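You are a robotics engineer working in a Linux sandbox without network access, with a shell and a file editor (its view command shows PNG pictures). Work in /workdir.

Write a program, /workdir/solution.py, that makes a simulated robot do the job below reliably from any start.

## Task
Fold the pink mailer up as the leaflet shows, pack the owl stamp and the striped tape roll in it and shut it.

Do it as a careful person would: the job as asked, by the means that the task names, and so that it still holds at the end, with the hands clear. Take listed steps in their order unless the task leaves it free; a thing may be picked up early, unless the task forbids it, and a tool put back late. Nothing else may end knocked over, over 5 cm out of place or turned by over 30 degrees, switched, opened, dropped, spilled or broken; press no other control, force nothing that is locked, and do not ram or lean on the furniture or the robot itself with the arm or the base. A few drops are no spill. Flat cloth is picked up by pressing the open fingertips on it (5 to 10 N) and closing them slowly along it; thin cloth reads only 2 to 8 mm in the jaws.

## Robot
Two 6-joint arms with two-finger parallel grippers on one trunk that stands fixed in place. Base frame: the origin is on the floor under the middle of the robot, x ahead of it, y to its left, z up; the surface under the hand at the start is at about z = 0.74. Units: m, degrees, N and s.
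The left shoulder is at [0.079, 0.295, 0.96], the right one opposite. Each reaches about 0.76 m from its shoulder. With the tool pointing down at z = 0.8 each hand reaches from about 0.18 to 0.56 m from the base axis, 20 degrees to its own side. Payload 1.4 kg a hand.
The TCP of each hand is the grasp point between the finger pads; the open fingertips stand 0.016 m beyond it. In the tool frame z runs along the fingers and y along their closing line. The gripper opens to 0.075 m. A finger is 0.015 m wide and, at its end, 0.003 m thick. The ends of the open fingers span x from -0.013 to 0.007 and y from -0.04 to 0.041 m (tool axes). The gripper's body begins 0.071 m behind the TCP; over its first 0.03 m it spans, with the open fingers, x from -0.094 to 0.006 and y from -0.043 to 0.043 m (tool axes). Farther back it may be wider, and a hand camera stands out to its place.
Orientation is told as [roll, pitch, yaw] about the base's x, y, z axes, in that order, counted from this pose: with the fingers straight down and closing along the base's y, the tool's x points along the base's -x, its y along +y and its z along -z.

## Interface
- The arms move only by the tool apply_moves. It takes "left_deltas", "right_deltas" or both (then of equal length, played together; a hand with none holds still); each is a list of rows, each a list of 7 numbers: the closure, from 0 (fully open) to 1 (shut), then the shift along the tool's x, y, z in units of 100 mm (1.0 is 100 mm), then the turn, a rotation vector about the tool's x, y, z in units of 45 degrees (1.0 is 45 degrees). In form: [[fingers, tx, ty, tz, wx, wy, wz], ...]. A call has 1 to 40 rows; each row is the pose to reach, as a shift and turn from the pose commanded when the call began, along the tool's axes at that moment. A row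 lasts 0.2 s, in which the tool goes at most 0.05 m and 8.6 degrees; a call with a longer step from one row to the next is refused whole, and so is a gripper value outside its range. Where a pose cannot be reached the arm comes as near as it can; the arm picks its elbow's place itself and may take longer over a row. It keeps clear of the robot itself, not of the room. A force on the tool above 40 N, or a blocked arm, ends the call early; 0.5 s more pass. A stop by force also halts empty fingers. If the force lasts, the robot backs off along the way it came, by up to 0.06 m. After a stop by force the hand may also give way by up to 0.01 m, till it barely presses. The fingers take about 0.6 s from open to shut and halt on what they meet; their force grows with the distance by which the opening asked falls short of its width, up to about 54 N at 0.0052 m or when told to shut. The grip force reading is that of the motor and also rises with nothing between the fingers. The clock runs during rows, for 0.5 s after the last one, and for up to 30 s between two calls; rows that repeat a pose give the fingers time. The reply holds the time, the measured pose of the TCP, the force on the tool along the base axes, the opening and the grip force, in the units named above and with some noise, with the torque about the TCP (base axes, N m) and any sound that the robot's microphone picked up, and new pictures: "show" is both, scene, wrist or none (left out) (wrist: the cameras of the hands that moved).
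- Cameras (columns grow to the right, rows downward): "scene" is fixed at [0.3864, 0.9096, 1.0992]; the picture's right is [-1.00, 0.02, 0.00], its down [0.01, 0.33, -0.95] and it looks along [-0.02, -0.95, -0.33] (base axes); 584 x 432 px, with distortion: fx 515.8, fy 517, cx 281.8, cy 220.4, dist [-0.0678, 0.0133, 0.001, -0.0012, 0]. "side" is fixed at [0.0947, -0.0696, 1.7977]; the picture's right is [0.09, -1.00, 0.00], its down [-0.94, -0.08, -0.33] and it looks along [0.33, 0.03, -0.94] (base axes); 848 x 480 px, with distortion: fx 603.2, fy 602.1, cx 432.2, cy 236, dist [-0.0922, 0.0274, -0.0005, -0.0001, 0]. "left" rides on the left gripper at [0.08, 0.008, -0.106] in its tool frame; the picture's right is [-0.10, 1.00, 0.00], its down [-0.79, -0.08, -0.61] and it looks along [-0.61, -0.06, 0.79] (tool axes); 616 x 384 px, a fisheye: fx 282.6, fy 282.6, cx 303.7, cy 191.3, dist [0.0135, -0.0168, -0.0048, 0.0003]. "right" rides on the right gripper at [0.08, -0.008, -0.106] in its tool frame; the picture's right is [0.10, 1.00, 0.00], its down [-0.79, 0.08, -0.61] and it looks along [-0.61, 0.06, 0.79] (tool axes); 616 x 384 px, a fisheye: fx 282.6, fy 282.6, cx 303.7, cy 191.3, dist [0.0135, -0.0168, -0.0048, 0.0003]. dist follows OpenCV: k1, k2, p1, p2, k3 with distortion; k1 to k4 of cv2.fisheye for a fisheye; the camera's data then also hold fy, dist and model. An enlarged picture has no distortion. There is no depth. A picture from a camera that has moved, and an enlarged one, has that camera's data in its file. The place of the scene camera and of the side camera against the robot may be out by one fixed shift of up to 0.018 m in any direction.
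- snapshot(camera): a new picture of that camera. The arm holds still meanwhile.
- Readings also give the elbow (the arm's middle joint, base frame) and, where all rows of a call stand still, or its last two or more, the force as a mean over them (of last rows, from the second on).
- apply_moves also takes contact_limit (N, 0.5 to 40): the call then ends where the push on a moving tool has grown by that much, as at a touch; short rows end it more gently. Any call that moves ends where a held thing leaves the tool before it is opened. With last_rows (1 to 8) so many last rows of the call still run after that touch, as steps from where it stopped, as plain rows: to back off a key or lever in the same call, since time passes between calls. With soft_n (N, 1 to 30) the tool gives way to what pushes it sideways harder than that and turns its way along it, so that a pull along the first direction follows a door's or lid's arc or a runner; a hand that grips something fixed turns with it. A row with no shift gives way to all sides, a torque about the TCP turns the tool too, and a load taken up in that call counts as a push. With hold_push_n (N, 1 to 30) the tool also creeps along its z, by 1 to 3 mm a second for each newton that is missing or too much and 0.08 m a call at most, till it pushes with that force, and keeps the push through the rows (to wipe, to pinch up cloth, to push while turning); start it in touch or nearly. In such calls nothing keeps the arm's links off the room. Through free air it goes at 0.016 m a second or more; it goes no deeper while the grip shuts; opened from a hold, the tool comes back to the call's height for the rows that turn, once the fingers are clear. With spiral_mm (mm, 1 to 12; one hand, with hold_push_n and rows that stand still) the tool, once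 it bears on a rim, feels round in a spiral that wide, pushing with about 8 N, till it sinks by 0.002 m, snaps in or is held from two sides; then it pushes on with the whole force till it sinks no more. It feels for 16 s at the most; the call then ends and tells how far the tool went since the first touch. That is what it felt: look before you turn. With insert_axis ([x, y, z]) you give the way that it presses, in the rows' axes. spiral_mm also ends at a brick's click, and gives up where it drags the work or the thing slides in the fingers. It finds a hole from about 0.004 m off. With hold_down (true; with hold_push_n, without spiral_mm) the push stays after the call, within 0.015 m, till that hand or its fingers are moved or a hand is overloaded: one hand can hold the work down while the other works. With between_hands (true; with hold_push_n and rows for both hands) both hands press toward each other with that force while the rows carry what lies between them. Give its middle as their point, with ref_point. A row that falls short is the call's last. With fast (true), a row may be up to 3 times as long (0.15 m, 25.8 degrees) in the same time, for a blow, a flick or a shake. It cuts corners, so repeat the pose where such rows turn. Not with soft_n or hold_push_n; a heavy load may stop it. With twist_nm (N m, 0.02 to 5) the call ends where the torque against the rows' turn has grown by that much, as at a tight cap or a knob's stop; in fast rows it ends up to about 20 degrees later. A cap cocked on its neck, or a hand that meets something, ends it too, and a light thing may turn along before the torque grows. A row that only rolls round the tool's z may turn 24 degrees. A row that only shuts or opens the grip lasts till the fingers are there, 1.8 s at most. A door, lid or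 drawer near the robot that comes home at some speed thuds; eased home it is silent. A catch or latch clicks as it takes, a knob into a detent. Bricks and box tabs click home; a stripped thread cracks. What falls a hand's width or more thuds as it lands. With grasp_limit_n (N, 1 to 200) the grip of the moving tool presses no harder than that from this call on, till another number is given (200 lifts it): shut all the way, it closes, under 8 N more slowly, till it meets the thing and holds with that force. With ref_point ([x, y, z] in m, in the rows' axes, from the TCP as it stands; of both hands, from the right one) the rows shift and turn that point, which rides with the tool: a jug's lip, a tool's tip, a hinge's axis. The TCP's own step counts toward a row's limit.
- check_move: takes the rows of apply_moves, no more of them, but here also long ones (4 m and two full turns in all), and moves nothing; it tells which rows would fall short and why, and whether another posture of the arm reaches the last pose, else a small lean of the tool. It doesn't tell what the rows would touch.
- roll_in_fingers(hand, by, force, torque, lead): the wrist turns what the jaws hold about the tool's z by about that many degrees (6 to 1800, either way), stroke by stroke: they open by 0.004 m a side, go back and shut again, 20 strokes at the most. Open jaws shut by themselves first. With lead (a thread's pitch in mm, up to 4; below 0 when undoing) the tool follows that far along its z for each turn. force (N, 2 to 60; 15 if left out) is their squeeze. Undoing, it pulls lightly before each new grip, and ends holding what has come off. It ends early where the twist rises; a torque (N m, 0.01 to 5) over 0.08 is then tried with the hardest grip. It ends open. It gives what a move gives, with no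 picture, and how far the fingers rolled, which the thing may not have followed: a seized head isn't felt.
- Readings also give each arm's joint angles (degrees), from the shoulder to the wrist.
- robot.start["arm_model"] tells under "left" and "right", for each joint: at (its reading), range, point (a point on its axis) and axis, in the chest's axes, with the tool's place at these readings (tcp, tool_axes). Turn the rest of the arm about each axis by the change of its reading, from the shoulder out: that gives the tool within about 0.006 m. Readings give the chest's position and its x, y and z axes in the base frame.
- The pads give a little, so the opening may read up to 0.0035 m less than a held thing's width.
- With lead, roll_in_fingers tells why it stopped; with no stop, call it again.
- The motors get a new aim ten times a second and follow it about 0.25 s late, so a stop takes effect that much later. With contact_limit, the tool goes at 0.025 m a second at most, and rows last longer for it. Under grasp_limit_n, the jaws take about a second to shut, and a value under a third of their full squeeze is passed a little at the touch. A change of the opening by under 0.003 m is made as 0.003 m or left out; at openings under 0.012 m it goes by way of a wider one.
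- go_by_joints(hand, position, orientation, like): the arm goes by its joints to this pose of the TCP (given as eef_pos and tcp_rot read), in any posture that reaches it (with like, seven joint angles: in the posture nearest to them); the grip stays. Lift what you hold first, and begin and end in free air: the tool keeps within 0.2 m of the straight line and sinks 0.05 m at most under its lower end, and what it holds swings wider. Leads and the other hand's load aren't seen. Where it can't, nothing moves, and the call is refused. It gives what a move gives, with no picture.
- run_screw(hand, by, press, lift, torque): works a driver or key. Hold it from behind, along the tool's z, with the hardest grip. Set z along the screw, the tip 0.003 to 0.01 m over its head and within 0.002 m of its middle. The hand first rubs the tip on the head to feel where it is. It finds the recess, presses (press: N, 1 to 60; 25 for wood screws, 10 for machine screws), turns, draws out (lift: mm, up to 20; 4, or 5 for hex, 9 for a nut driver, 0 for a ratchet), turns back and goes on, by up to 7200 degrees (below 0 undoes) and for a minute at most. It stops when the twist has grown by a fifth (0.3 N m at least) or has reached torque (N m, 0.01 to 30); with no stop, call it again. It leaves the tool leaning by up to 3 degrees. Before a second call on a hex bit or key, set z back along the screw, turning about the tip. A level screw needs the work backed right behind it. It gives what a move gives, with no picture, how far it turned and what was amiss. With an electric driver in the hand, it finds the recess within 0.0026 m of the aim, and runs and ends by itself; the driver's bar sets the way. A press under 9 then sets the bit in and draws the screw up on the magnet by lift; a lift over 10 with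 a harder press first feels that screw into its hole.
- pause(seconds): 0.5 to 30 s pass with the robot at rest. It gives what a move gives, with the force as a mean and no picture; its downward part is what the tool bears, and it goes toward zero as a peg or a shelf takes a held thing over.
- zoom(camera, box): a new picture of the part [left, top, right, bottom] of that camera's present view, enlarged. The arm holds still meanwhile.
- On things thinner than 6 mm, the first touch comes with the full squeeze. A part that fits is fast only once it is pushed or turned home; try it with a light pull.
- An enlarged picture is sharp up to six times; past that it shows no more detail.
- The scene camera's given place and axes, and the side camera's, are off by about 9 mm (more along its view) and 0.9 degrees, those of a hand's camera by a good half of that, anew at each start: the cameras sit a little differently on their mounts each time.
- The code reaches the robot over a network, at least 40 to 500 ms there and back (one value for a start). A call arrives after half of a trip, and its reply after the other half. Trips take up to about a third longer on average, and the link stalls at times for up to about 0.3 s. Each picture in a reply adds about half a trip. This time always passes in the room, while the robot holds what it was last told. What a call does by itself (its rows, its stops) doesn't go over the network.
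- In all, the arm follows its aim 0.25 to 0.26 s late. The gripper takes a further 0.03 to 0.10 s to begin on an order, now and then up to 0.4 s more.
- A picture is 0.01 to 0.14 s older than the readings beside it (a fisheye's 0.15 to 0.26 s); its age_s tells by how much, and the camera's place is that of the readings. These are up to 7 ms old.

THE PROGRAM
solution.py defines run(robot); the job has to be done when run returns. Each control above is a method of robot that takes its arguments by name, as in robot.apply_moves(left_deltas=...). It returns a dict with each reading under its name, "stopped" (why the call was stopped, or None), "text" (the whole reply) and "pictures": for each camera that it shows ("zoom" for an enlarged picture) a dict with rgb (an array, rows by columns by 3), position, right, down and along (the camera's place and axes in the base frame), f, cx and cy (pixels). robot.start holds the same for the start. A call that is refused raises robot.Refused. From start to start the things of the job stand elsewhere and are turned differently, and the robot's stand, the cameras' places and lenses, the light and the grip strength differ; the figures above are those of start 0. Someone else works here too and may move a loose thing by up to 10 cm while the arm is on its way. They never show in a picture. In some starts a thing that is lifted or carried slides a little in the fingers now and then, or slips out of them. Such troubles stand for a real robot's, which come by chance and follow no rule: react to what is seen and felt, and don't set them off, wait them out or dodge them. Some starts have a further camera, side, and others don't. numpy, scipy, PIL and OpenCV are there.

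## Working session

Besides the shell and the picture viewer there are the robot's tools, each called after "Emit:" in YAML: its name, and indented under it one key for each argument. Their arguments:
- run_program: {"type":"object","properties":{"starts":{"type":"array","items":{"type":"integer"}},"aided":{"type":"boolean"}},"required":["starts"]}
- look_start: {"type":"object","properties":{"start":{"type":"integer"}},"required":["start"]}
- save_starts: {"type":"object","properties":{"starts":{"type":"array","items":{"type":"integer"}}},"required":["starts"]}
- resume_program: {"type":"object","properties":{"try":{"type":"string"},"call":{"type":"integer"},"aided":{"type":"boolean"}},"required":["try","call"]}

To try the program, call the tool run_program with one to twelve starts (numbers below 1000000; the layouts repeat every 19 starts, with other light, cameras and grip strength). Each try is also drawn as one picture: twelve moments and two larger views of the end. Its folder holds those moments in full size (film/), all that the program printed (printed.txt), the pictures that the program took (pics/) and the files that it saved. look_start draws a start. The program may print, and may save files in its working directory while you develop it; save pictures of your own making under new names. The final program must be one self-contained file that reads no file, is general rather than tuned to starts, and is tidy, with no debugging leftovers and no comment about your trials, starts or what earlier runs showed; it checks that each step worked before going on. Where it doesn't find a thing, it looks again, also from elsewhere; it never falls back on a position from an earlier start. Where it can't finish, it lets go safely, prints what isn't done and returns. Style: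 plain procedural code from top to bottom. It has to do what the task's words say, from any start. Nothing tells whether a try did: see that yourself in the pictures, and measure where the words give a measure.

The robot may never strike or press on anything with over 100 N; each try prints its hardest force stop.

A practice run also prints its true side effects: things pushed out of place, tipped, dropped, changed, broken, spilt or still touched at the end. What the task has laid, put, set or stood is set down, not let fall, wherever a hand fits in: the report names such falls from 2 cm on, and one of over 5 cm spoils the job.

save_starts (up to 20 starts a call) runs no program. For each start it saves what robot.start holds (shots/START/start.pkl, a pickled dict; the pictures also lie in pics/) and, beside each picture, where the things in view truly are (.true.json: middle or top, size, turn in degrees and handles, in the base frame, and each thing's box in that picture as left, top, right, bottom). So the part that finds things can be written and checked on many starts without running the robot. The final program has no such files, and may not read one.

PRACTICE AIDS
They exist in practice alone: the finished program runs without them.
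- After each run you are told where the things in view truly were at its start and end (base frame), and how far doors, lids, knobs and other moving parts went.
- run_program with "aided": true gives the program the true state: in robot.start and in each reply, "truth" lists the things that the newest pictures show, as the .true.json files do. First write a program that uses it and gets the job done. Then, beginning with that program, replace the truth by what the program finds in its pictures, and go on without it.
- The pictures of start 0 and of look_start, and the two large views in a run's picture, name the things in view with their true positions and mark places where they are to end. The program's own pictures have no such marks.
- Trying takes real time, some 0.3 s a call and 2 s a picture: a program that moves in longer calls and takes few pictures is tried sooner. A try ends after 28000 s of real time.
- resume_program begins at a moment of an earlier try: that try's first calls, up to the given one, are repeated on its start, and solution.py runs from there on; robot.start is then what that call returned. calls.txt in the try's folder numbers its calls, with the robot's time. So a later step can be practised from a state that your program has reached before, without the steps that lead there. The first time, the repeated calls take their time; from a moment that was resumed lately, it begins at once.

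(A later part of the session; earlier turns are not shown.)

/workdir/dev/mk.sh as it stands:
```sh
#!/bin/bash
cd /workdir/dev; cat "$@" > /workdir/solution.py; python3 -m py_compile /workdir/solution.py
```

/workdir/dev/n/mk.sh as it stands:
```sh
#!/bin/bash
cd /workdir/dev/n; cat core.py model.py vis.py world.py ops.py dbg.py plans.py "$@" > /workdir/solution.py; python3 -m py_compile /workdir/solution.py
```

```bash
cd /workdir/dev/p; wc -l *.py; cat mk.sh; cat core.py
```

```text
   445 core.py
    71 dbg.py
    41 dry.py
    31 fake.py
   138 find.py
    13 lib.py
    35 m1.py
    59 main.py
   101 model.py
   443 ops.py
   139 pack.py
   158 place.py
    33 plans.py
     6 rs.py
   140 see.py
     9 t1.py
     6 t2.py
   148 vis.py
   138 world.py
  2154 total
#!/bin/bash
cd /workdir/dev/p; cat core.py model.py vis.py world.py find.py see.py place.py ops.py pack.py main.py dbg.py > /workdir/solution.py; for a in "$@"; do echo "$a" >> /workdir/solution.py; done; python3 -m py_compile /workdir/solution.py
import re
from copy import deepcopy
from itertools import product
from types import SimpleNamespace

import cv2
import numpy as np
from scipy.spatial import cKDTree
from scipy.spatial.distance import cdist
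from scipy.spatial.transform import Rotation as Rot

HANDS = ('left', 'right')
OTHER = {'left': 'right', 'right': 'left'}
SIDE = {'left': -1, 'right': 1}
TABLE = 0.74
U, V, UP = np.eye(3)
NO_FORCE, NOTHING = np.zeros(3), np.zeros((0, 3))
S = SimpleNamespace(carrying=None, clicks=0, places={}, packed={}, locked=[], folds=())


class Trouble(Exception):
    """A step did not go as planned."""


# ---------------------------------------------------------------- geometry

def unit(v):
    return np.asarray(v, float) / np.linalg.norm(v)


def cs(deg):
    return np.cos(np.radians(deg)), np.sin(np.radians(deg))


def rotv(v):
    return cv2.Rodrigues(np.asarray(v, float))[0]


def rot(axis, deg):
    return rotv(unit(axis) * np.radians(deg))


def logr(R):
    return Rot.from_matrix(R).as_rotvec()


def T(p, R):
    M = np.eye(4)
    M[:3, :3], M[:3, 3] = R, p
    return M


def apply(M, P):
    return np.asarray(P) @ M[:3, :3].T + M[:3, 3]


def frame(z, x):
    """Tool axes with the fingers along z and the tool's x as near to x as can be."""
    z = unit(z)
    x = unit(x - z * (np.asarray(x) @ z))
    return np.c_[x, np.cross(z, x), z]


def blend(A, B, t):
    return T(A[:3, 3] * (1 - t) + B[:3, 3] * t, A[:3, :3] @ rotv(logr(A[:3, :3].T @ B[:3, :3]) * t))


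def apart(A, B):
    return np.linalg.norm(A[:3, 3] - B[:3, 3]), np.degrees(np.linalg.norm(logr(A[:3, :3].T @ B[:3, :3])))


# ---------------------------------------------------------------- the arms

JOINTS = [0, 1, 3, 4, 5, 6]
STIFFNESS = np.array([80, 80, 80, 10, 10, 10.])
HALF_OPEN = 0.0375
MOST_LAG = 0.088
TIP = np.array([0.001, 0, 0.016])
PARKED = {'left': np.array([-25, -20, 90, 80, 80, -100.]), 'right': np.array([5, -20, 90, 80, 90, -70.])}


def chain(axes, points, tool, q):
    """Tool poses, joint axes and joint points for rows of joint angles."""
    q = np.radians(np.atleast_2d(q))
    R, p = np.tile(np.eye(3), (len(q), 1, 1)), np.zeros((len(q), 3))
    ax, pt = [], []
    for i in range(6):
        ax.append(R @ axes[i])
        pt.append(R @ points[i] + p)
        R = R @ Rot.from_rotvec(q[:, i:i + 1] * axes[i]).as_matrix()
        p = pt[-1] - R @ points[i]
    M = np.tile(np.eye(4), (len(q), 1, 1))
    M[:, :3, :3], M[:, :3, 3] = R, p
    return M @ tool, np.stack(ax, 1), np.stack(pt, 1)


def read_arms(start):
    """Both arm models, turned to all joints at zero."""
    S.arm = {}
    for h in HANDS:
        m, chest = start['arm_model'][h], np.array(start['chest position'])
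        axes = np.array([unit(m['axis'][j]) for j in JOINTS])
        tool = T(m['tcp'] + chest, Rot.from_matrix(np.array(m['tool_axes']).T).as_matrix())
        M, ax, pt = chain(axes, np.array(m['point'])[JOINTS] + chest, tool, -np.array(m['at'])[JOINTS])
        S.arm[h] = SimpleNamespace(axes=ax[0], points=pt[0], tool=M[0], range=np.array(m['range'])[JOINTS])


def fk(h, q):
    a = S.arm[h]
    return chain(a.axes, a.points, a.tool, q)


def ik(h, G):
    """Elbow-up joint angles for a stack of tool poses; out of reach, the elbow comes out overstretched."""
    a, s = S.arm[h], SIDE[h]
    P = a.points
    wrist = np.array([P[5, 0], P[0, 1], P[5, 2]])
    D = np.reshape(G, (-1, 4, 4)) @ np.linalg.inv(a.tool)
    W = D[:, :3, :3] @ wrist + D[:, :3, 3] - P[0]
    yaw = np.arctan2(W[:, 1], W[:, 0])
    M = Rot.from_rotvec(-yaw[:, None] * UP).as_matrix() @ D[:, :3, :3]
    pitch = np.arctan2(s * M[:, 0, 1], s * M[:, 2, 1])
    roll = np.arctan2(s * M[:, 1, 0], -s * M[:, 1, 2])
    upper, fore, link = [(b - c)[2] + 1j * (b - c)[0] for b, c in ((P[2], P[1]), (P[3], P[2]), (wrist, P[3]))]
    end = W[:, 2] + 1j * np.hypot(W[:, 0], W[:, 1]) - (P[1] - P[0]) @ [1j, 0, 1] - link * np.exp(1j * pitch)
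    cosine = (abs(end) ** 2 - abs(upper) ** 2 - abs(fore) ** 2) / (2 * abs(upper) * abs(fore))
    elbow = np.arccos(np.clip(cosine, -1, 1)) - np.angle(fore / upper) - 2 * np.maximum(cosine - 1, 0)
    shoulder = np.angle(end / (upper + fore * np.exp(1j * elbow)))
    bend = np.angle(np.exp(1j * (pitch - shoulder - elbow)))
    return np.degrees(np.c_[s * yaw, shoulder, elbow, bend, np.arccos(np.clip(M[:, 1, 1], -1, 1)), roll])


def joints(h, reply=None):
    return np.array((reply or S.last)[h + '_joint angles'])[JOINTS]


def reading(h, reply=None):
    r = reply or S.last
    return T(r[h + '_eef_pos'], Rot.from_euler('xyz', r[h + '_tcp_rot'], degrees=True).as_matrix() * [-1, 1, -1])


def true_pose(h, reply=None):
    """The tool's pose with the joint offsets that the cameras have found."""
    q = joints(h, reply)
    M = fk(h, [q, q + S.offset[h]])[0]
    return reading(h, reply) @ np.linalg.inv(M[0]) @ M[1]


def in_box(h, point=TIP):
    """Where a point of the tool is, in the mailer's frame."""
    return apply(np.linalg.inv(S.box) @ true_pose(h), point)


def way(place, R, grip, point=TIP, force=NO_FORCE):
    """A waypoint in the mailer's frame: the tool's point at that place, pushing with that force."""
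    return SimpleNamespace(pose=T(place - R @ point, R), grip=grip, point=np.asarray(point), force=np.asarray(force, float))


def pushing(w, force):
    return SimpleNamespace(**{**vars(w), 'force': np.asarray(force, float)})


def shifted(w, by):
    return way(apply(w.pose, w.point) + by, w.pose[:3, :3], w.grip, w.point)


def grip_for(gap):
    return float(np.clip(1 - gap / (2 * HALF_OPEN), 0, 1))


def corner(R, toward, grip=1., finger=None):
    """The corner of the fingertips that leads in a direction."""
    y = HALF_OPEN * (1 - grip)
    ys = (-y - 0.0025, y + 0.0025) if finger is None else (finger * y, finger * (y + 0.0025))
    C = np.array(list(product((-0.0046, 0.0065), ys, [0.016])))
    lead = C @ R.T @ toward
    weight = np.exp((lead - lead.max()) / 0.0004)
    return weight @ C / weight.sum()


def stacked(ways):
    return SimpleNamespace(poses=np.array([w.pose for w in ways]), points=np.array([apply(w.pose, w.point) for w in ways]),
                           forces=np.array([w.force for w in ways]), grips=np.array([w.grip for w in ways]))


def aims(h, rows, box):
    """Joint angles at stacked waypoints, and the angles to command so that the soft joints give the forces there."""
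    q = ik(h, box @ rows.poses)
    _, ax, pt = fk(h, q)
    torques = np.einsum('nji,ni->nj', np.cross(ax, apply(box, rows.points)[:, None] - pt), rows.forces @ box[:3, :3].T)
    return q, q - S.offset[h] + np.degrees(torques / STIFFNESS)


# ---------------------------------------------------------------- room to move

FINGER_BALLS = np.array([(1, 1.5, 12, 4), (4, 4, -10, 5), (-16, 3, 0, 4), (-27, 5, -18, 6), (0, 8, -32, 9), (-48, 8, -34, 9),
                         (-70, 10, -46, 10), (-85, 11, -56, 10), (-4, 11, -56, 11), (-44, 11, -56, 11)]) / 1000
BODY_BALLS = np.array([(x, y, -83, 14) for x in (-8, -44, -80) for y in (-30, 0, 30)]
                      + [(-44, 0, -115, 29), (10, 0, -120, 10), (40, 0, -120, 10), (80, 0, -115, 20)]) / 1000
BALL_RADII = np.r_[np.tile(FINGER_BALLS[:, 3], 2), BODY_BALLS[:, 3], 0.045, 0.04, 0.04, 0.038, [0.033] * 4, 0.045, 0.05, [0.042] * 4]
EVERY_BALL = np.arange(len(BALL_RADII))
PAST_TIPS, BODY, ARM = np.delete(EVERY_BALL[:33], [0, 1, 2, 10, 11, 12]), EVERY_BALL[20:33], EVERY_BALL[33:]
BEAM = np.array([[-0.1, -0.42, 0.8], [0.16, 0.42, 0.86]])
RIGHTMOST = -0.46
ROOMY = 0.02


def hand_balls(M, grip):
    """Centres of the spheres that stand for fingers, gripper and camera."""
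    gap = HALF_OPEN * (1 - np.broadcast_to(grip, len(M)))[:, None, None] * V
    fingers = FINGER_BALLS[:, :3] + gap
    local = np.concatenate([fingers, fingers * [1, -1, 1], np.tile(BODY_BALLS[:, :3], (len(M), 1, 1))], 1)
    return local @ M[:, :3, :3].transpose(0, 2, 1) + M[:, None, :3, 3]


def balls(h, q, grip):
    """The hand's spheres and those of wrist, forearm and upper arm."""
    M, ax, pt = fk(h, q)
    arm = [pt[:, j] + k * ax[:, j] for j, k in ((4, -0.026), (4, 0.02), (3, -0.02), (3, 0.02))]
    forearm = pt[:, 2] - pt[:, 3]
    arm += [pt[:, 3] + t * (0.94 * forearm + 0.23 * np.cross(ax[:, 2], forearm)) for t in np.linspace(0.2, 0.95, 5)]
    arm += [pt[:, 2] + t * (pt[:, 1] - pt[:, 2]) for t in np.linspace(0, 0.8, 5)]
    return np.concatenate([hand_balls(M, grip), np.stack(arm, 1)], 1)


def balls_now(h):
    return balls(h, np.array([joints(h) + S.offset[h], ik(h, S.command[h])[0]]), S.grip[h])


def joint_room(h, q):
    """Distance from the joints' ends, at 2 mm a degree, row by row."""
    lo, hi = S.arm[h].range.T
    return 0.002 * np.minimum(q - lo - [0, 0, 14, 0, 8, 0], hi - q - [0, 0, 0, 0, 8, 0]).min(-1)


def beam_room(B):
    out = np.maximum(BEAM[0] - B, B - BEAM[1])
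    return (np.linalg.norm(np.maximum(out, 0), axis=-1) + np.minimum(out.max(-1), 0) - BALL_RADII).min(-1)


def wall_room(B):
    return (B[..., 1] - RIGHTMOST - BALL_RADII).min(-1)


def gaps(B, tree, which, floor=-np.inf):
    """Distance of some of the spheres from a cloud of points and from a floor, row by row."""
    B = B[:, which]
    return (np.minimum(B[..., 2] - floor, tree.query(B, distance_upper_bound=0.1)[0]) - BALL_RADII[which]).min(-1)


def arm_room(A, B):
    """Distance between any of some poses of one arm and any of the other's."""
    return (cdist(A.reshape(-1, 3), B.reshape(-1, 3)) - np.tile(BALL_RADII, len(A))[:, None] - np.tile(BALL_RADII, len(B))).min()


def options(make, choices, card=NOTHING, handled=NOTHING, moved=NOTHING, hands=HANDS, most=150):
    """The ways of doing a step, in the mailer's frame, in which the hand clears the card.

    Only the fingers may touch what is handled; what is moved goes with the hand from the fourth waypoint on."""
    found, trees = [], [cKDTree(points) for points in (card, handled, moved)]
    for choice in choices:
        ways, cost = make(*choice)
        if ways:
            rows = stacked(ways)
            B = hand_balls(rows.poses, rows.grips)
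            room = min(gaps(B, trees[0], PAST_TIPS, 0).min() + 0.006, gaps(B, trees[1], BODY).min(), gaps(B[:4], trees[2], PAST_TIPS).min() + 0.006)
            if room > 0:
                found.append(SimpleNamespace(ways=ways, cost=cost + max(0, 0.014 - room), make=make, choice=choice))
    found = sorted(found, key=lambda o: o.cost)[:most]
    return [SimpleNamespace(options=found, hands=hands, rows=stacked([w for o in found for w in o.ways]), card=cKDTree(np.r_[card, handled]),
                            owner=np.repeat(np.arange(len(found)), [len(o.ways) for o in found]))] if found else []


def merit(room, cost):
    return min(room, ROOMY) + 0.15 * min(room, 0.05) - cost


def rated(groups, box, hands=HANDS):
    """The options that the arms can carry out with the mailer at this place, best first."""
    found = []
    for group, h in [(group, h) for group in groups for h in group.hands if h in hands]:
        rows, room = group.rows, np.full(len(group.options), np.inf)
        q, told = aims(h, rows, box)
        on_table = np.where(rows.forces[:, 2] < -5, apply(box, rows.points)[:, 0] - S.edge, 1)
        np.minimum.at(room, group.owner, np.min([joint_room(h, q - S.offset[h]), joint_room(h, told), on_table], 0))
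        i = np.flatnonzero(room[group.owner] > 0)
        if not len(i):
            continue
        B, C = balls(h, q[i], rows.grips[i]), balls(h, told[i] + S.offset[h], rows.grips[i])
        np.minimum.at(room, group.owner[i], np.min([
            beam_room(B), beam_room(C), wall_room(B), 2 * (MOST_LAG - np.linalg.norm(B[:, 1] - C[:, 1], axis=1)),
            gaps(B, S.things, EVERY_BALL) + 0.004, gaps(apply(np.linalg.inv(box), B), group.card, ARM, 0) + 0.006], 0))
        for k in np.flatnonzero(room > 0):
            own = group.owner[i] == k
            found.append(SimpleNamespace(**vars(group.options[k]), hand=h, room=room[k], balls=B[own], told=C[own]))
    return sorted(found, key=lambda o: -merit(o.room, o.cost))


def best(box, jobs):
    """The best way to do one of some jobs, each a pair of options for a working and (or None) a helping hand; None if there is none."""
    found, top, parked = None, -np.inf, {h: balls(h, PARKED[h], 0.) for h in HANDS}
    for workers, helpers in jobs:
        workers = rated(workers, box)[:40]
        helpers = helpers if helpers is None else rated(helpers, box, {OTHER[a.hand] for a in workers})
        for a in workers:
            idle = SimpleNamespace(room=1, cost=0, balls=parked[OTHER[a.hand]], told=parked[OTHER[a.hand]])
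            for b in [idle] if helpers is None else [b for b in helpers if b.hand != a.hand][:30]:
                room, cost = min(a.room, b.room), a.cost + b.cost
                if merit(room, cost) > top:
                    room = min(room, arm_room(a.balls[::2], b.balls[-1:]), arm_room(a.told[::-2], b.told[-1:]) - 0.005)
                if room > 0 and merit(room, cost) > top:
                    top = merit(room, cost)
                    found = SimpleNamespace(worker=a, helper=b, room=room, cost=cost, merit=top)
    return found


# ---------------------------------------------------------------- moving

def note(reply):
    if 'left_eef_pos' in reply:
        S.last = reply
    S.clicks += 'click' in reply['text']
    return reply


def play(poses, grips, **settings):
    """Sends commanded poses row by row; raises Trouble where the robot does not get through."""
    done, count = 0, len(next(iter(poses.values())))
    while done < count:
        rows, part = {}, slice(done, done + 40)
        for h in poses:
            steps = np.linalg.inv(S.command[h]) @ np.array(poses[h][part])
            rows[h + '_deltas'] = np.c_[grips[h][part], steps[:, :3, 3] * 10, np.degrees(logr(steps[:, :3, :3])) / 45].tolist()
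        reply = note(S.robot.apply_moves(**rows, **settings))
        short = reply['stopped'] or re.search(r'out of reach.*', reply['text'])
        row = re.search(r'row (\d+)', reply['stopped'] or '')
        done = min(count, done + (int(row[1]) if row else 40))
        for h in poses:
            S.command[h], S.grip[h] = poses[h][done - 1], grips[h][done - 1]
        if short:
            wanted, S.command = S.command, {h: reading(h) for h in HANDS}
            if S.carrying or 'left the tool' not in str(short):
                raise Trouble('a move was cut short: %s' % (reply['stopped'] or short[0]))
            steps = np.linspace(0, 1, 5)[1:]
            play({h: [blend(S.command[h], wanted[h], t) for t in steps] for h in HANDS}, {h: [S.grip[h]] * len(steps) for h in HANDS})


def follow(step=0.02, turn=6., rest=0, limit=None, **ways):
    """Moves one or both hands through waypoints, together; step and turn are the most per row."""
    ways = {h: w if isinstance(w, list) else [w] for h, w in ways.items()}
    goals, poses, grips = {}, {}, {}
    for h, W in ways.items():
        q, told = aims(h, stacked(W), S.box)
        goals[h] = S.box @ np.array([w.pose for w in W]) @ np.linalg.inv(fk(h, q)[0]) @ fk(h, told + S.trim[h])[0]
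        poses[h], grips[h] = [S.command[h]], [S.grip[h]]
    for k in range(max(map(len, ways.values()))):
        ends = {h: min(k, len(ways[h]) - 1) for h in ways}
        n = max(1, int(np.ceil(np.divide([apart(poses[h][-1], goals[h][ends[h]]) for h in ways], [step, turn]).max())))
        for h, j in ends.items():
            begin = poses[h][-1]
            poses[h] += [blend(begin, goals[h][j], (i + 1) / n) for i in range(n)]
            grips[h] += list(np.linspace(grips[h][-1], ways[h][j].grip, n + 1)[1:])
    play({h: p[1:] + p[-1:] * rest for h, p in poses.items()}, {h: g[1:] + g[-1:] * rest for h, g in grips.items()},
         **({} if limit is None else {'grasp_limit_n': limit}))


def retrim(h, w, gain=1., most=3.):
    """Takes what the joints fall short of a waypoint into the next commands; gives the miss of its point."""
    short = aims(h, stacked([w]), S.box)[0][0] - ik(h, true_pose(h))[0]
    S.trim[h] = np.clip(S.trim[h] + gain * short, -most, most)
    return np.linalg.norm(in_box(h, w.point) - apply(w.pose, w.point))


def settle(h, w, within=0.001):
    """Brings a hand to a waypoint in free air, against the joints' friction."""
    for _ in range(4):
        follow(rest=1, **{h: w})
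        if np.linalg.norm(in_box(h, w.point) - apply(w.pose, w.point)) < within:
            return
        retrim(h, w)


def track(h, ways, step=0.005):
    """Follows waypoints one by one, making up for what the hand falls short of each."""
    for w in ways:
        follow(step, 4, **{h: w})
        line('t %s' % np.round(apply(w.pose, w.point) * 1000), h, w.point)  #D
        if retrim(h, w, 0.7, np.array([2.5, 2.5, 2.5, 7, 7, 7])) > 0.016:
            raise Trouble('the %s hand is held up' % h)


def joint_line(h, a, b):
    return np.linspace(a, b, 2 + int(max(np.abs(a - b).max() / 4, *np.divide(apart(*fk(h, [a, b])[0]), [0.015, 5]))))[1:]


def free_route(h, begin, end, grips):
    """The shortest roomy way between two postures; it may be tight only near its ends, and only if they are."""
    card, other = cKDTree(apply(S.box, card_points(PANELS))), balls_now(OTHER[h])
    load = 0.035 * (S.carrying == h)

    def rooms(q):
        found = []
        for grip in grips:
            B = balls(h, q + S.offset[h], grip)
            things = [np.minimum(gaps(B, tree, EVERY_BALL, TABLE), tree.query(B[:, [0, 10]].mean(1))[0] - load) for tree in (card, S.things)]
            found.append(np.c_[things[0], things[1], beam_room(B), wall_room(B), [arm_room(b[None], other) for b in B]])
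        return np.min(found, 0), B[:, 0]

    (first, last), tips = rooms(np.array([begin, end]))

    def roomy(q, gain):
        room, tip = rooms(q)
        near = [at - 0.003 + gain * np.linalg.norm(tip - there, axis=1)[:, None] for at, there in zip((first, last), tips)]
        return (room >= np.minimum(ROOMY, np.minimum(*near))).all()

    dice, (lo, hi), centre = np.random.default_rng(0), S.arm[h].range.T, (begin + end) / 2
    middle = np.clip(centre + dice.normal(size=(400, 6)) * [20, 25, 20, 20, 20, 20] * dice.uniform(0.1, 1.2, (400, 1)), lo + 12, hi - 12)
    routes = [[begin, m, end] for m in [centre, *middle]]
    routes += [r for r in ([begin, begin + m - centre, end + m - centre, end] for m in middle) if joint_room(h, np.array(r[1:3])).min() > 0.01]
    routes.sort(key=lambda r: np.linalg.norm(np.diff(r, axis=0) * [2, 2, 2, 1, 1, 0.5], axis=1).sum())
    for gain, route in product((0.15, 0), routes):
        if roomy(np.array(route[1:-1]), gain):
            path = np.concatenate([joint_line(h, a, b) for a, b in zip(route, route[1:])])
            if roomy(path, gain):
                return path
    raise Trouble('no free way for the %s hand' % h)


def travel(h, goal, grip=None):
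    """Takes a hand through free air to a waypoint, or to joint angles with a grip."""
    S.trim[h] = np.zeros(6)
    end, grip = (aims(h, stacked([goal]), S.box)[1][0], goal.grip) if grip is None else (goal, grip)
    poses, M = [S.command[h]], fk(h, free_route(h, ik(h, S.command[h])[0], end, {grip, S.grip[h]}))[0]
    for here, ahead in zip(M, [*M[1:], None]):
        while (np.divide(apart(poses[-1], here), [0.045, 8.]) > 1).any():
            poses.append(blend(poses[-1], here, 0.9 / np.divide(apart(poses[-1], here), [0.045, 8.]).max()))
        if ahead is None or (np.divide(apart(poses[-1], ahead), [0.04, 8.]) > 1).any():
            poses.append(here)
    poses = poses[1:] + poses[-1:]
    play({h: poses}, {h: [grip] * len(poses)})


def park(h):
    if apart(S.command[h], fk(h, PARKED[h])[0][0])[0] > 0.01:
        travel(h, PARKED[h], S.grip[h] if S.carrying == h else 0.)
```

```bash
cd /workdir/dev/p; cat model.py place.py
```

```text
# ---------------------------------------------------------------- the mailer

HALF = 0.0015


def make_panels():
    """The blank's panels as it lies flat: u to the right, v toward the lid, from the middle of the base."""
    panels = {}

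    def add(name, parent, hinge, out, outline):
        outline, out = np.array(outline) / 1000, np.asarray(out, float)
        if cv2.contourArea(outline.astype(np.float32), True) < 0:
            outline = outline[::-1]
        hull = cv2.convexHull(outline.astype(np.float32))[:, 0].astype(float)
        normals = np.array([unit([e[1], -e[0]]) for e in np.roll(hull, -1, 0) - hull])
        grid = np.stack(np.meshgrid(*[np.linspace(a, b, 2 + int((b - a) / 0.009)) for a, b in zip(hull.min(0), hull.max(0))]), -1).reshape(-1, 2)
        limits, reach = np.sum(hull * normals, 1), outline @ out[:2] - hinge / 1000
        dots = np.r_[grid[(grid @ normals.T - limits).max(1) < 1e-4], hull]
        panels[name] = SimpleNamespace(parent=parent, hinge=out * hinge / 1000 + HALF * UP, out=out, axis=np.cross(out, UP),
                                       length=reach.max(), width=np.ptp(outline[reach < 1e-4] @ out[1::-1]), outline=outline, normals=normals, limits=limits,
                                       dots=np.c_[dots, np.full(len(dots), HALF)], chain=panels[parent].chain + [name] if parent else [])

    def mirrored(half):
        return half + [(-u, v) for u, v in half[::-1]]

    add('base', None, 0, V, mirrored([(88.3, -51.6), (88.3, 51.6)]))
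    add('front wall', 'base', 51.6, -V, mirrored([(4, -104.5), (8.5, -108), (10.5, -114.3), (85, -114.3), (85, -51.6)]))
    add('back wall', 'base', 51.6, V, mirrored([(85, 51.6), (85, 114.5)]))
    add('lid', 'back wall', 114.5, V, mirrored([(76.5, 114.5), (76.5, 213.5)]))
    add('tuck flap', 'lid', 213.5, V, mirrored([(72.5, 213.5), (72.5, 249), (70.8, 257), (66, 264), (59, 268.7), (51, 270.3)]))
    ear = np.array([(85, 54.7), (128, 54.7), (131.7, 58.5), (131.7, 96.5), (107.5, 110.5), (85, 112)])
    wing = np.array([(76.5, 117), (85, 117.5), (95, 121), (104, 127), (112, 135), (120, 145), (130.5, 159), (130.5, 187.5), (76.5, 206.5)])
    for side, s in SIDE.items():
        def strip(near, wide, far, narrow):
            return [(s * near, -wide), (s * far, -narrow), (s * far, narrow), (s * near, wide)]
        add(side + ' front ear', 'front wall', 85, s * U, ear * [s, -1])
        add(side + ' back ear', 'back wall', 85, s * U, ear * [s, 1])
        add(side + ' outer wall', 'base', 88.3, s * U, strip(88.3, 52.7, 151.3, 52.7))
        add(side + ' wall top', side + ' outer wall', 151.3, s * U, strip(151.3, 48.9, 158, 48.7))
        add(side + ' inner wall', side + ' wall top', 158, s * U, strip(158, 48.7, 218.5, 45.7))
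        add(side + ' lid wing', 'lid', 76.5, s * U, wing * [s, 1])
    return panels


def make_edges():
    """Points along the panels' edges, their directions, their panels and the crease that each lies on."""
    found = []
    for i, (name, p) in enumerate(PANELS.items()):
        for a, b in zip(p.outline, np.roll(p.outline, -1, 0)):
            n, along = max(1, int(np.linalg.norm(b - a) / 0.004)), np.r_[unit(b - a), 0]
            for t in (np.arange(n) + 0.5) / n:
                x = np.r_[a + (b - a) * t, HALF]
                creases = [j for j, (other, q) in enumerate(PANELS.items())
                           if q.parent and name in (other, q.parent) and abs(along @ q.axis) > 0.99 and abs((x - q.hinge) @ q.out) < 1e-4]
                if abs(x[0]) < 0.218 or abs(x[1]) > 0.012:
                    found.append((x, along, i, creases[0] if creases else 0))
    return [np.array(column) for column in zip(*found)]


PANELS = make_panels()
HINGES = list(PANELS)[1:]
BACK_EARS, FRONT_EARS, INNER_WALLS, WINGS = [[side + k for side in SIDE] for k in (' back ear', ' front ear', ' inner wall', ' lid wing')]
MOVES_WITH = np.array([[k in p.chain for k in HINGES] for p in PANELS.values()])
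EDGE_POINTS, EDGE_ALONG, EDGE_PANEL, EDGE_CREASE = make_edges()


def folded(name, angle):
    p = PANELS[name]
    R = rotv(p.axis * np.radians(angle))
    return T(p.hinge - R @ p.hinge, R)


def panel_frames(box, angles):
    frames = {'base': box}
    for name in HINGES:
        frames[name] = frames[PANELS[name].parent] @ folded(name, angles[name])
    return frames


def card_points(names, **angles):
    """Points on some panels, in the mailer's frame."""
    frames = panel_frames(np.eye(4), {**S.angles, **angles})
    return np.concatenate([NOTHING] + [apply(frames[k], PANELS[k].dots) for k in names])


def carried(name):
    """A panel and those that hang on it."""
    return [k for k, p in PANELS.items() if name in p.chain]


def card_but(without=(), *more, **angles):
    return np.concatenate([card_points([k for k in PANELS if k not in without], **angles), *more])


def crease(name, at=0.):
    """A point on a flap's hinge, the way the flap points when unfolded, the way it rises and its axis, in the mailer's frame."""
    p = PANELS[name]
    M = panel_frames(np.eye(4), S.angles)[p.parent]
    return apply(M, p.hinge + at * np.abs(p.axis)), M[:3, :3] @ p.out, M[:3, 2], M[:3, :3] @ p.axis


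# ---------------------------------------------------------------- taking hold

CARD = 2 * HALF
LEANS = range(-30, 41, 10)


def press_ways(spot, across, grip, sign, lean, force):
    """Two fingertips come down on flat card and press it."""
    R = frame(rot(across, lean) @ -UP, sign * np.cross(across, UP))
    tip = corner(R, -UP) * [1, 0, 1]
    ways = [way(spot + z * UP, R, grip, tip) for z in (0.05, 0.012, CARD)]
    return ways + [pushing(ways[-1], -force * UP)], abs(lean) * 1e-4


def clamp_ways(name, at, sign, lean, force=0, most=180):
    """The fingers take an upright panel by its faces, from above, and press it down; they lean it back to the most that it may stand at."""
    hinge, out, up, axis = crease(name, at)
    along, normal = rot(axis, S.angles[name]) @ out, rot(axis, S.angles[name]) @ up
    R = frame(rot(normal, lean) @ -along, sign * axis)
    place = hinge + (PANELS[name].length - 0.023) * along
    ways = [way(place + z * along, R, 0.55) for z in (0.05, 0.034, 0)] + [way(place, R, 1.), way(place, R, 1., force=-force * along)]
    back, spring = rot(axis, min(0, most - S.angles[name])), 0.4 * np.clip(S.angles[name] - most, 0, 8)
    return ways + [way(hinge + back @ (place - hinge), back @ R, 1., force=-force * along - spring * normal)], abs(lean) * 1.2e-4


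def hold(o):
    h, ways = approach(o)
    settle(h, ways[1], 0.002)
    follow(0.005, rest=1, **{h: ways[2:]})
    S.holding[h] = ways[-2::-1]
    line('hold', h, ways[1].point)  #D


def let_go(h):
    ways, S.holding[h] = S.holding[h], None
    follow(0.01, **{h: ways})


# ---------------------------------------------------------------- placing the mailer

CLEAR = 0.018
WORKSPACE = np.array([[0.24, -0.08, -175], [0.5, 0.32, -5]])
HANDY = np.array([0.39, 0.13, -90])


def card_room(places):
    """How far the mailer stays from the things round it, and its base from the table's edge, at each of some places."""
    M = np.array(list(panel_frames(np.eye(4), S.angles).values()))[EDGE_PANEL[::3]]
    dots = laid_out(np.einsum('nij,nj->ni', M[:, :3, :3], EDGE_POINTS[::3]) + M[:, :3, 3], places)
    base = laid_out(np.c_[PANELS['base'].outline, np.zeros(4)], places)
    return np.minimum(S.things.query(dots, distance_upper_bound=0.03)[0].min(1), base[..., 0].min(1) - S.edge + 0.008)


def route_to(goal):
    """Places through which the mailer can slide to a goal without brushing anything, or None."""
    here = flat_place(S.box)
    need = min(CLEAR, card_room(here[None])[0]) - 0.004
    middles = [(here + goal) / 2, np.r_[goal[:2], here[2]], np.r_[here[:2], goal[2]]]
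    for aside, middle in product([(0, 0, 0), (0, 0.04, 0), (-0.03, 0.02, 0), (-0.03, 0.07, 0)], middles):
        legs = [(here, middle + aside), (middle + aside, goal)]
        path = np.concatenate([np.linspace(a, b, 2 + int(np.abs((b - a) / [0.012, 0.012, 4]).max()))[1:] for a, b in legs])
        if card_room(path).min() >= need:
            return path


def better_place(jobs, least_cost, top):
    """The route to a place where one of the jobs can be done with more merit than that, or None."""
    here, path = flat_place(S.box), None
    places = np.random.default_rng(0).uniform(*WORKSPACE, (4000, 3))
    if not handles():
        places[:, 2] = here[2]
    places = places[card_room(places) > CLEAR]
    scale = [0.025, 0.025, 6e-5]
    effort = np.linalg.norm((places - here) * scale, axis=1) + np.linalg.norm((places - HANDY) * scale, axis=1) - np.linalg.norm((here - HANDY) * scale)
    for count, i in enumerate(np.argsort(effort)):
        if merit(ROOMY, least_cost) - effort[i] < top or path is not None and count > 250:
            break
        found = best(flat_pose(*places[i]), jobs)
        if found and found.merit - effort[i] > top:
            route = route_to(places[i])
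            if route is not None:
                path, top = route, found.merit - effort[i]
                S.why = 'room %.0f cost %.0f/%.0f n%d' % (found.room * 1000, found.cost * 1000, least_cost * 1000, count)  #D
    return path


def plan(make_jobs):
    """Chooses one of some jobs and the hands' ways for it, after moving the mailer if the arms lack room where it lies."""
    for moves_left in range(4, -1, -1):
        jobs = [job for job in make_jobs() if [] not in job]
        found = best(S.box, jobs)
        least_cost = min([sum(min(group.options[0].cost for group in side) for side in job if side) for job in jobs], default=0)
        if not jobs or not moves_left or found and found.merit > merit(0.012, least_cost + 0.004):
            break
        if moves_left == 4:
            find_tray(overview())
        path = better_place(jobs, least_cost, found.merit + 0.003 if found else -np.inf)
        if path is None:
            break
        print('  move', np.round(flat_place(S.box), 3), '->', np.round(path[-1], 3), S.why, 'from', found and '%.0f cost %.0f' % (found.room * 1000, found.cost * 1000))  #D
        carry([flat_pose(*place) for place in path])
    if found is None:
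        raise Trouble('no room for the hands')
    S.room = found.room  #D
    return found.worker, found.helper


def handles():
    """Places on upright panels by which the mailer can be taken."""
    if S.angles['front wall'] > 65:
        return [('front wall', at) for at in (-0.04, -0.02, 0.02, 0.04)]
    return [(name, 0.0775) for name in BACK_EARS if S.angles[name] > 65]


def taken_along(M, w):
    M = np.linalg.inv(S.box) @ M
    return way(apply(M @ w.pose, w.point), M[:3, :3] @ w.pose[:3, :3], w.grip, w.point, w.force)


def carry_ways(name, at, sign, lean, path):
    ways, _ = clamp_ways(name, at, sign, lean)
    return ways[:4] + [taken_along(M, ways[3]) for M in path] + [taken_along(path[-1], w) for w in ways[2::-1]], 0.01 * (1 + ways[0].pose[2, 2])


def drag_ways(turn, sign, lean, path):
    """With nothing to take hold of, the shut fingers press on the blank's middle and slide it."""
    ways, cost = press_ways(np.array([0, 0.06, 0]), rot(UP, turn) @ U, 1., sign, lean, 9)
    pull = pushing(ways[3], ways[3].force + 3 * unit((np.linalg.inv(S.box) @ path[-1])[:3, 3]))
    return ways + [taken_along(M, pull) for M in path[:-1]] + [taken_along(path[-1], w) for w in ways[::-1]], cost


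def carry(path):
    """Slides the mailer along a path, or as far along it as one grasp allows."""
    for share in (1, 0.7, 0.45, 0.25):
        part = path[:int(np.ceil(len(path) * share))]
        ways = [group for name, at in handles() for group in options(carry_ways, product([name], [at], (1, -1), range(-45, 46, 15), [part]), moved=card_but([name]))]
        found = best(S.box, [(ways or options(drag_ways, product(range(0, 180, 30), (1, -1), (-15, 0, 15), [part]), moved=card_but()), None)])
        if found and found.room > 0.005:
            break
    if not found:
        raise Trouble('the mailer cannot be moved')
    S.room = found.room  #D
    h, ways = approach(found.worker)
    settle(h, ways[1], 0.002)
    follow(0.006, rest=1, **{h: ways[2:4]})
    before = true_pose(h)
    follow(0.012, 4, rest=1, **{h: ways[4:-3]})
    if handles():
        settle(h, ways[-4], 0.003)
    after = true_pose(h)
    line('carried', h, TIP)  #D
    follow(0.01, **{h: ways[-3:]})
    R = rotv(logr(after[:3, :3] @ before[:3, :3].T) * UP)
    S.box = T((apply(after, TIP) - R @ apply(before, TIP)) * [1, 1, 0], R) @ S.box
    loosen(0.008, 3)
    check(h)
```

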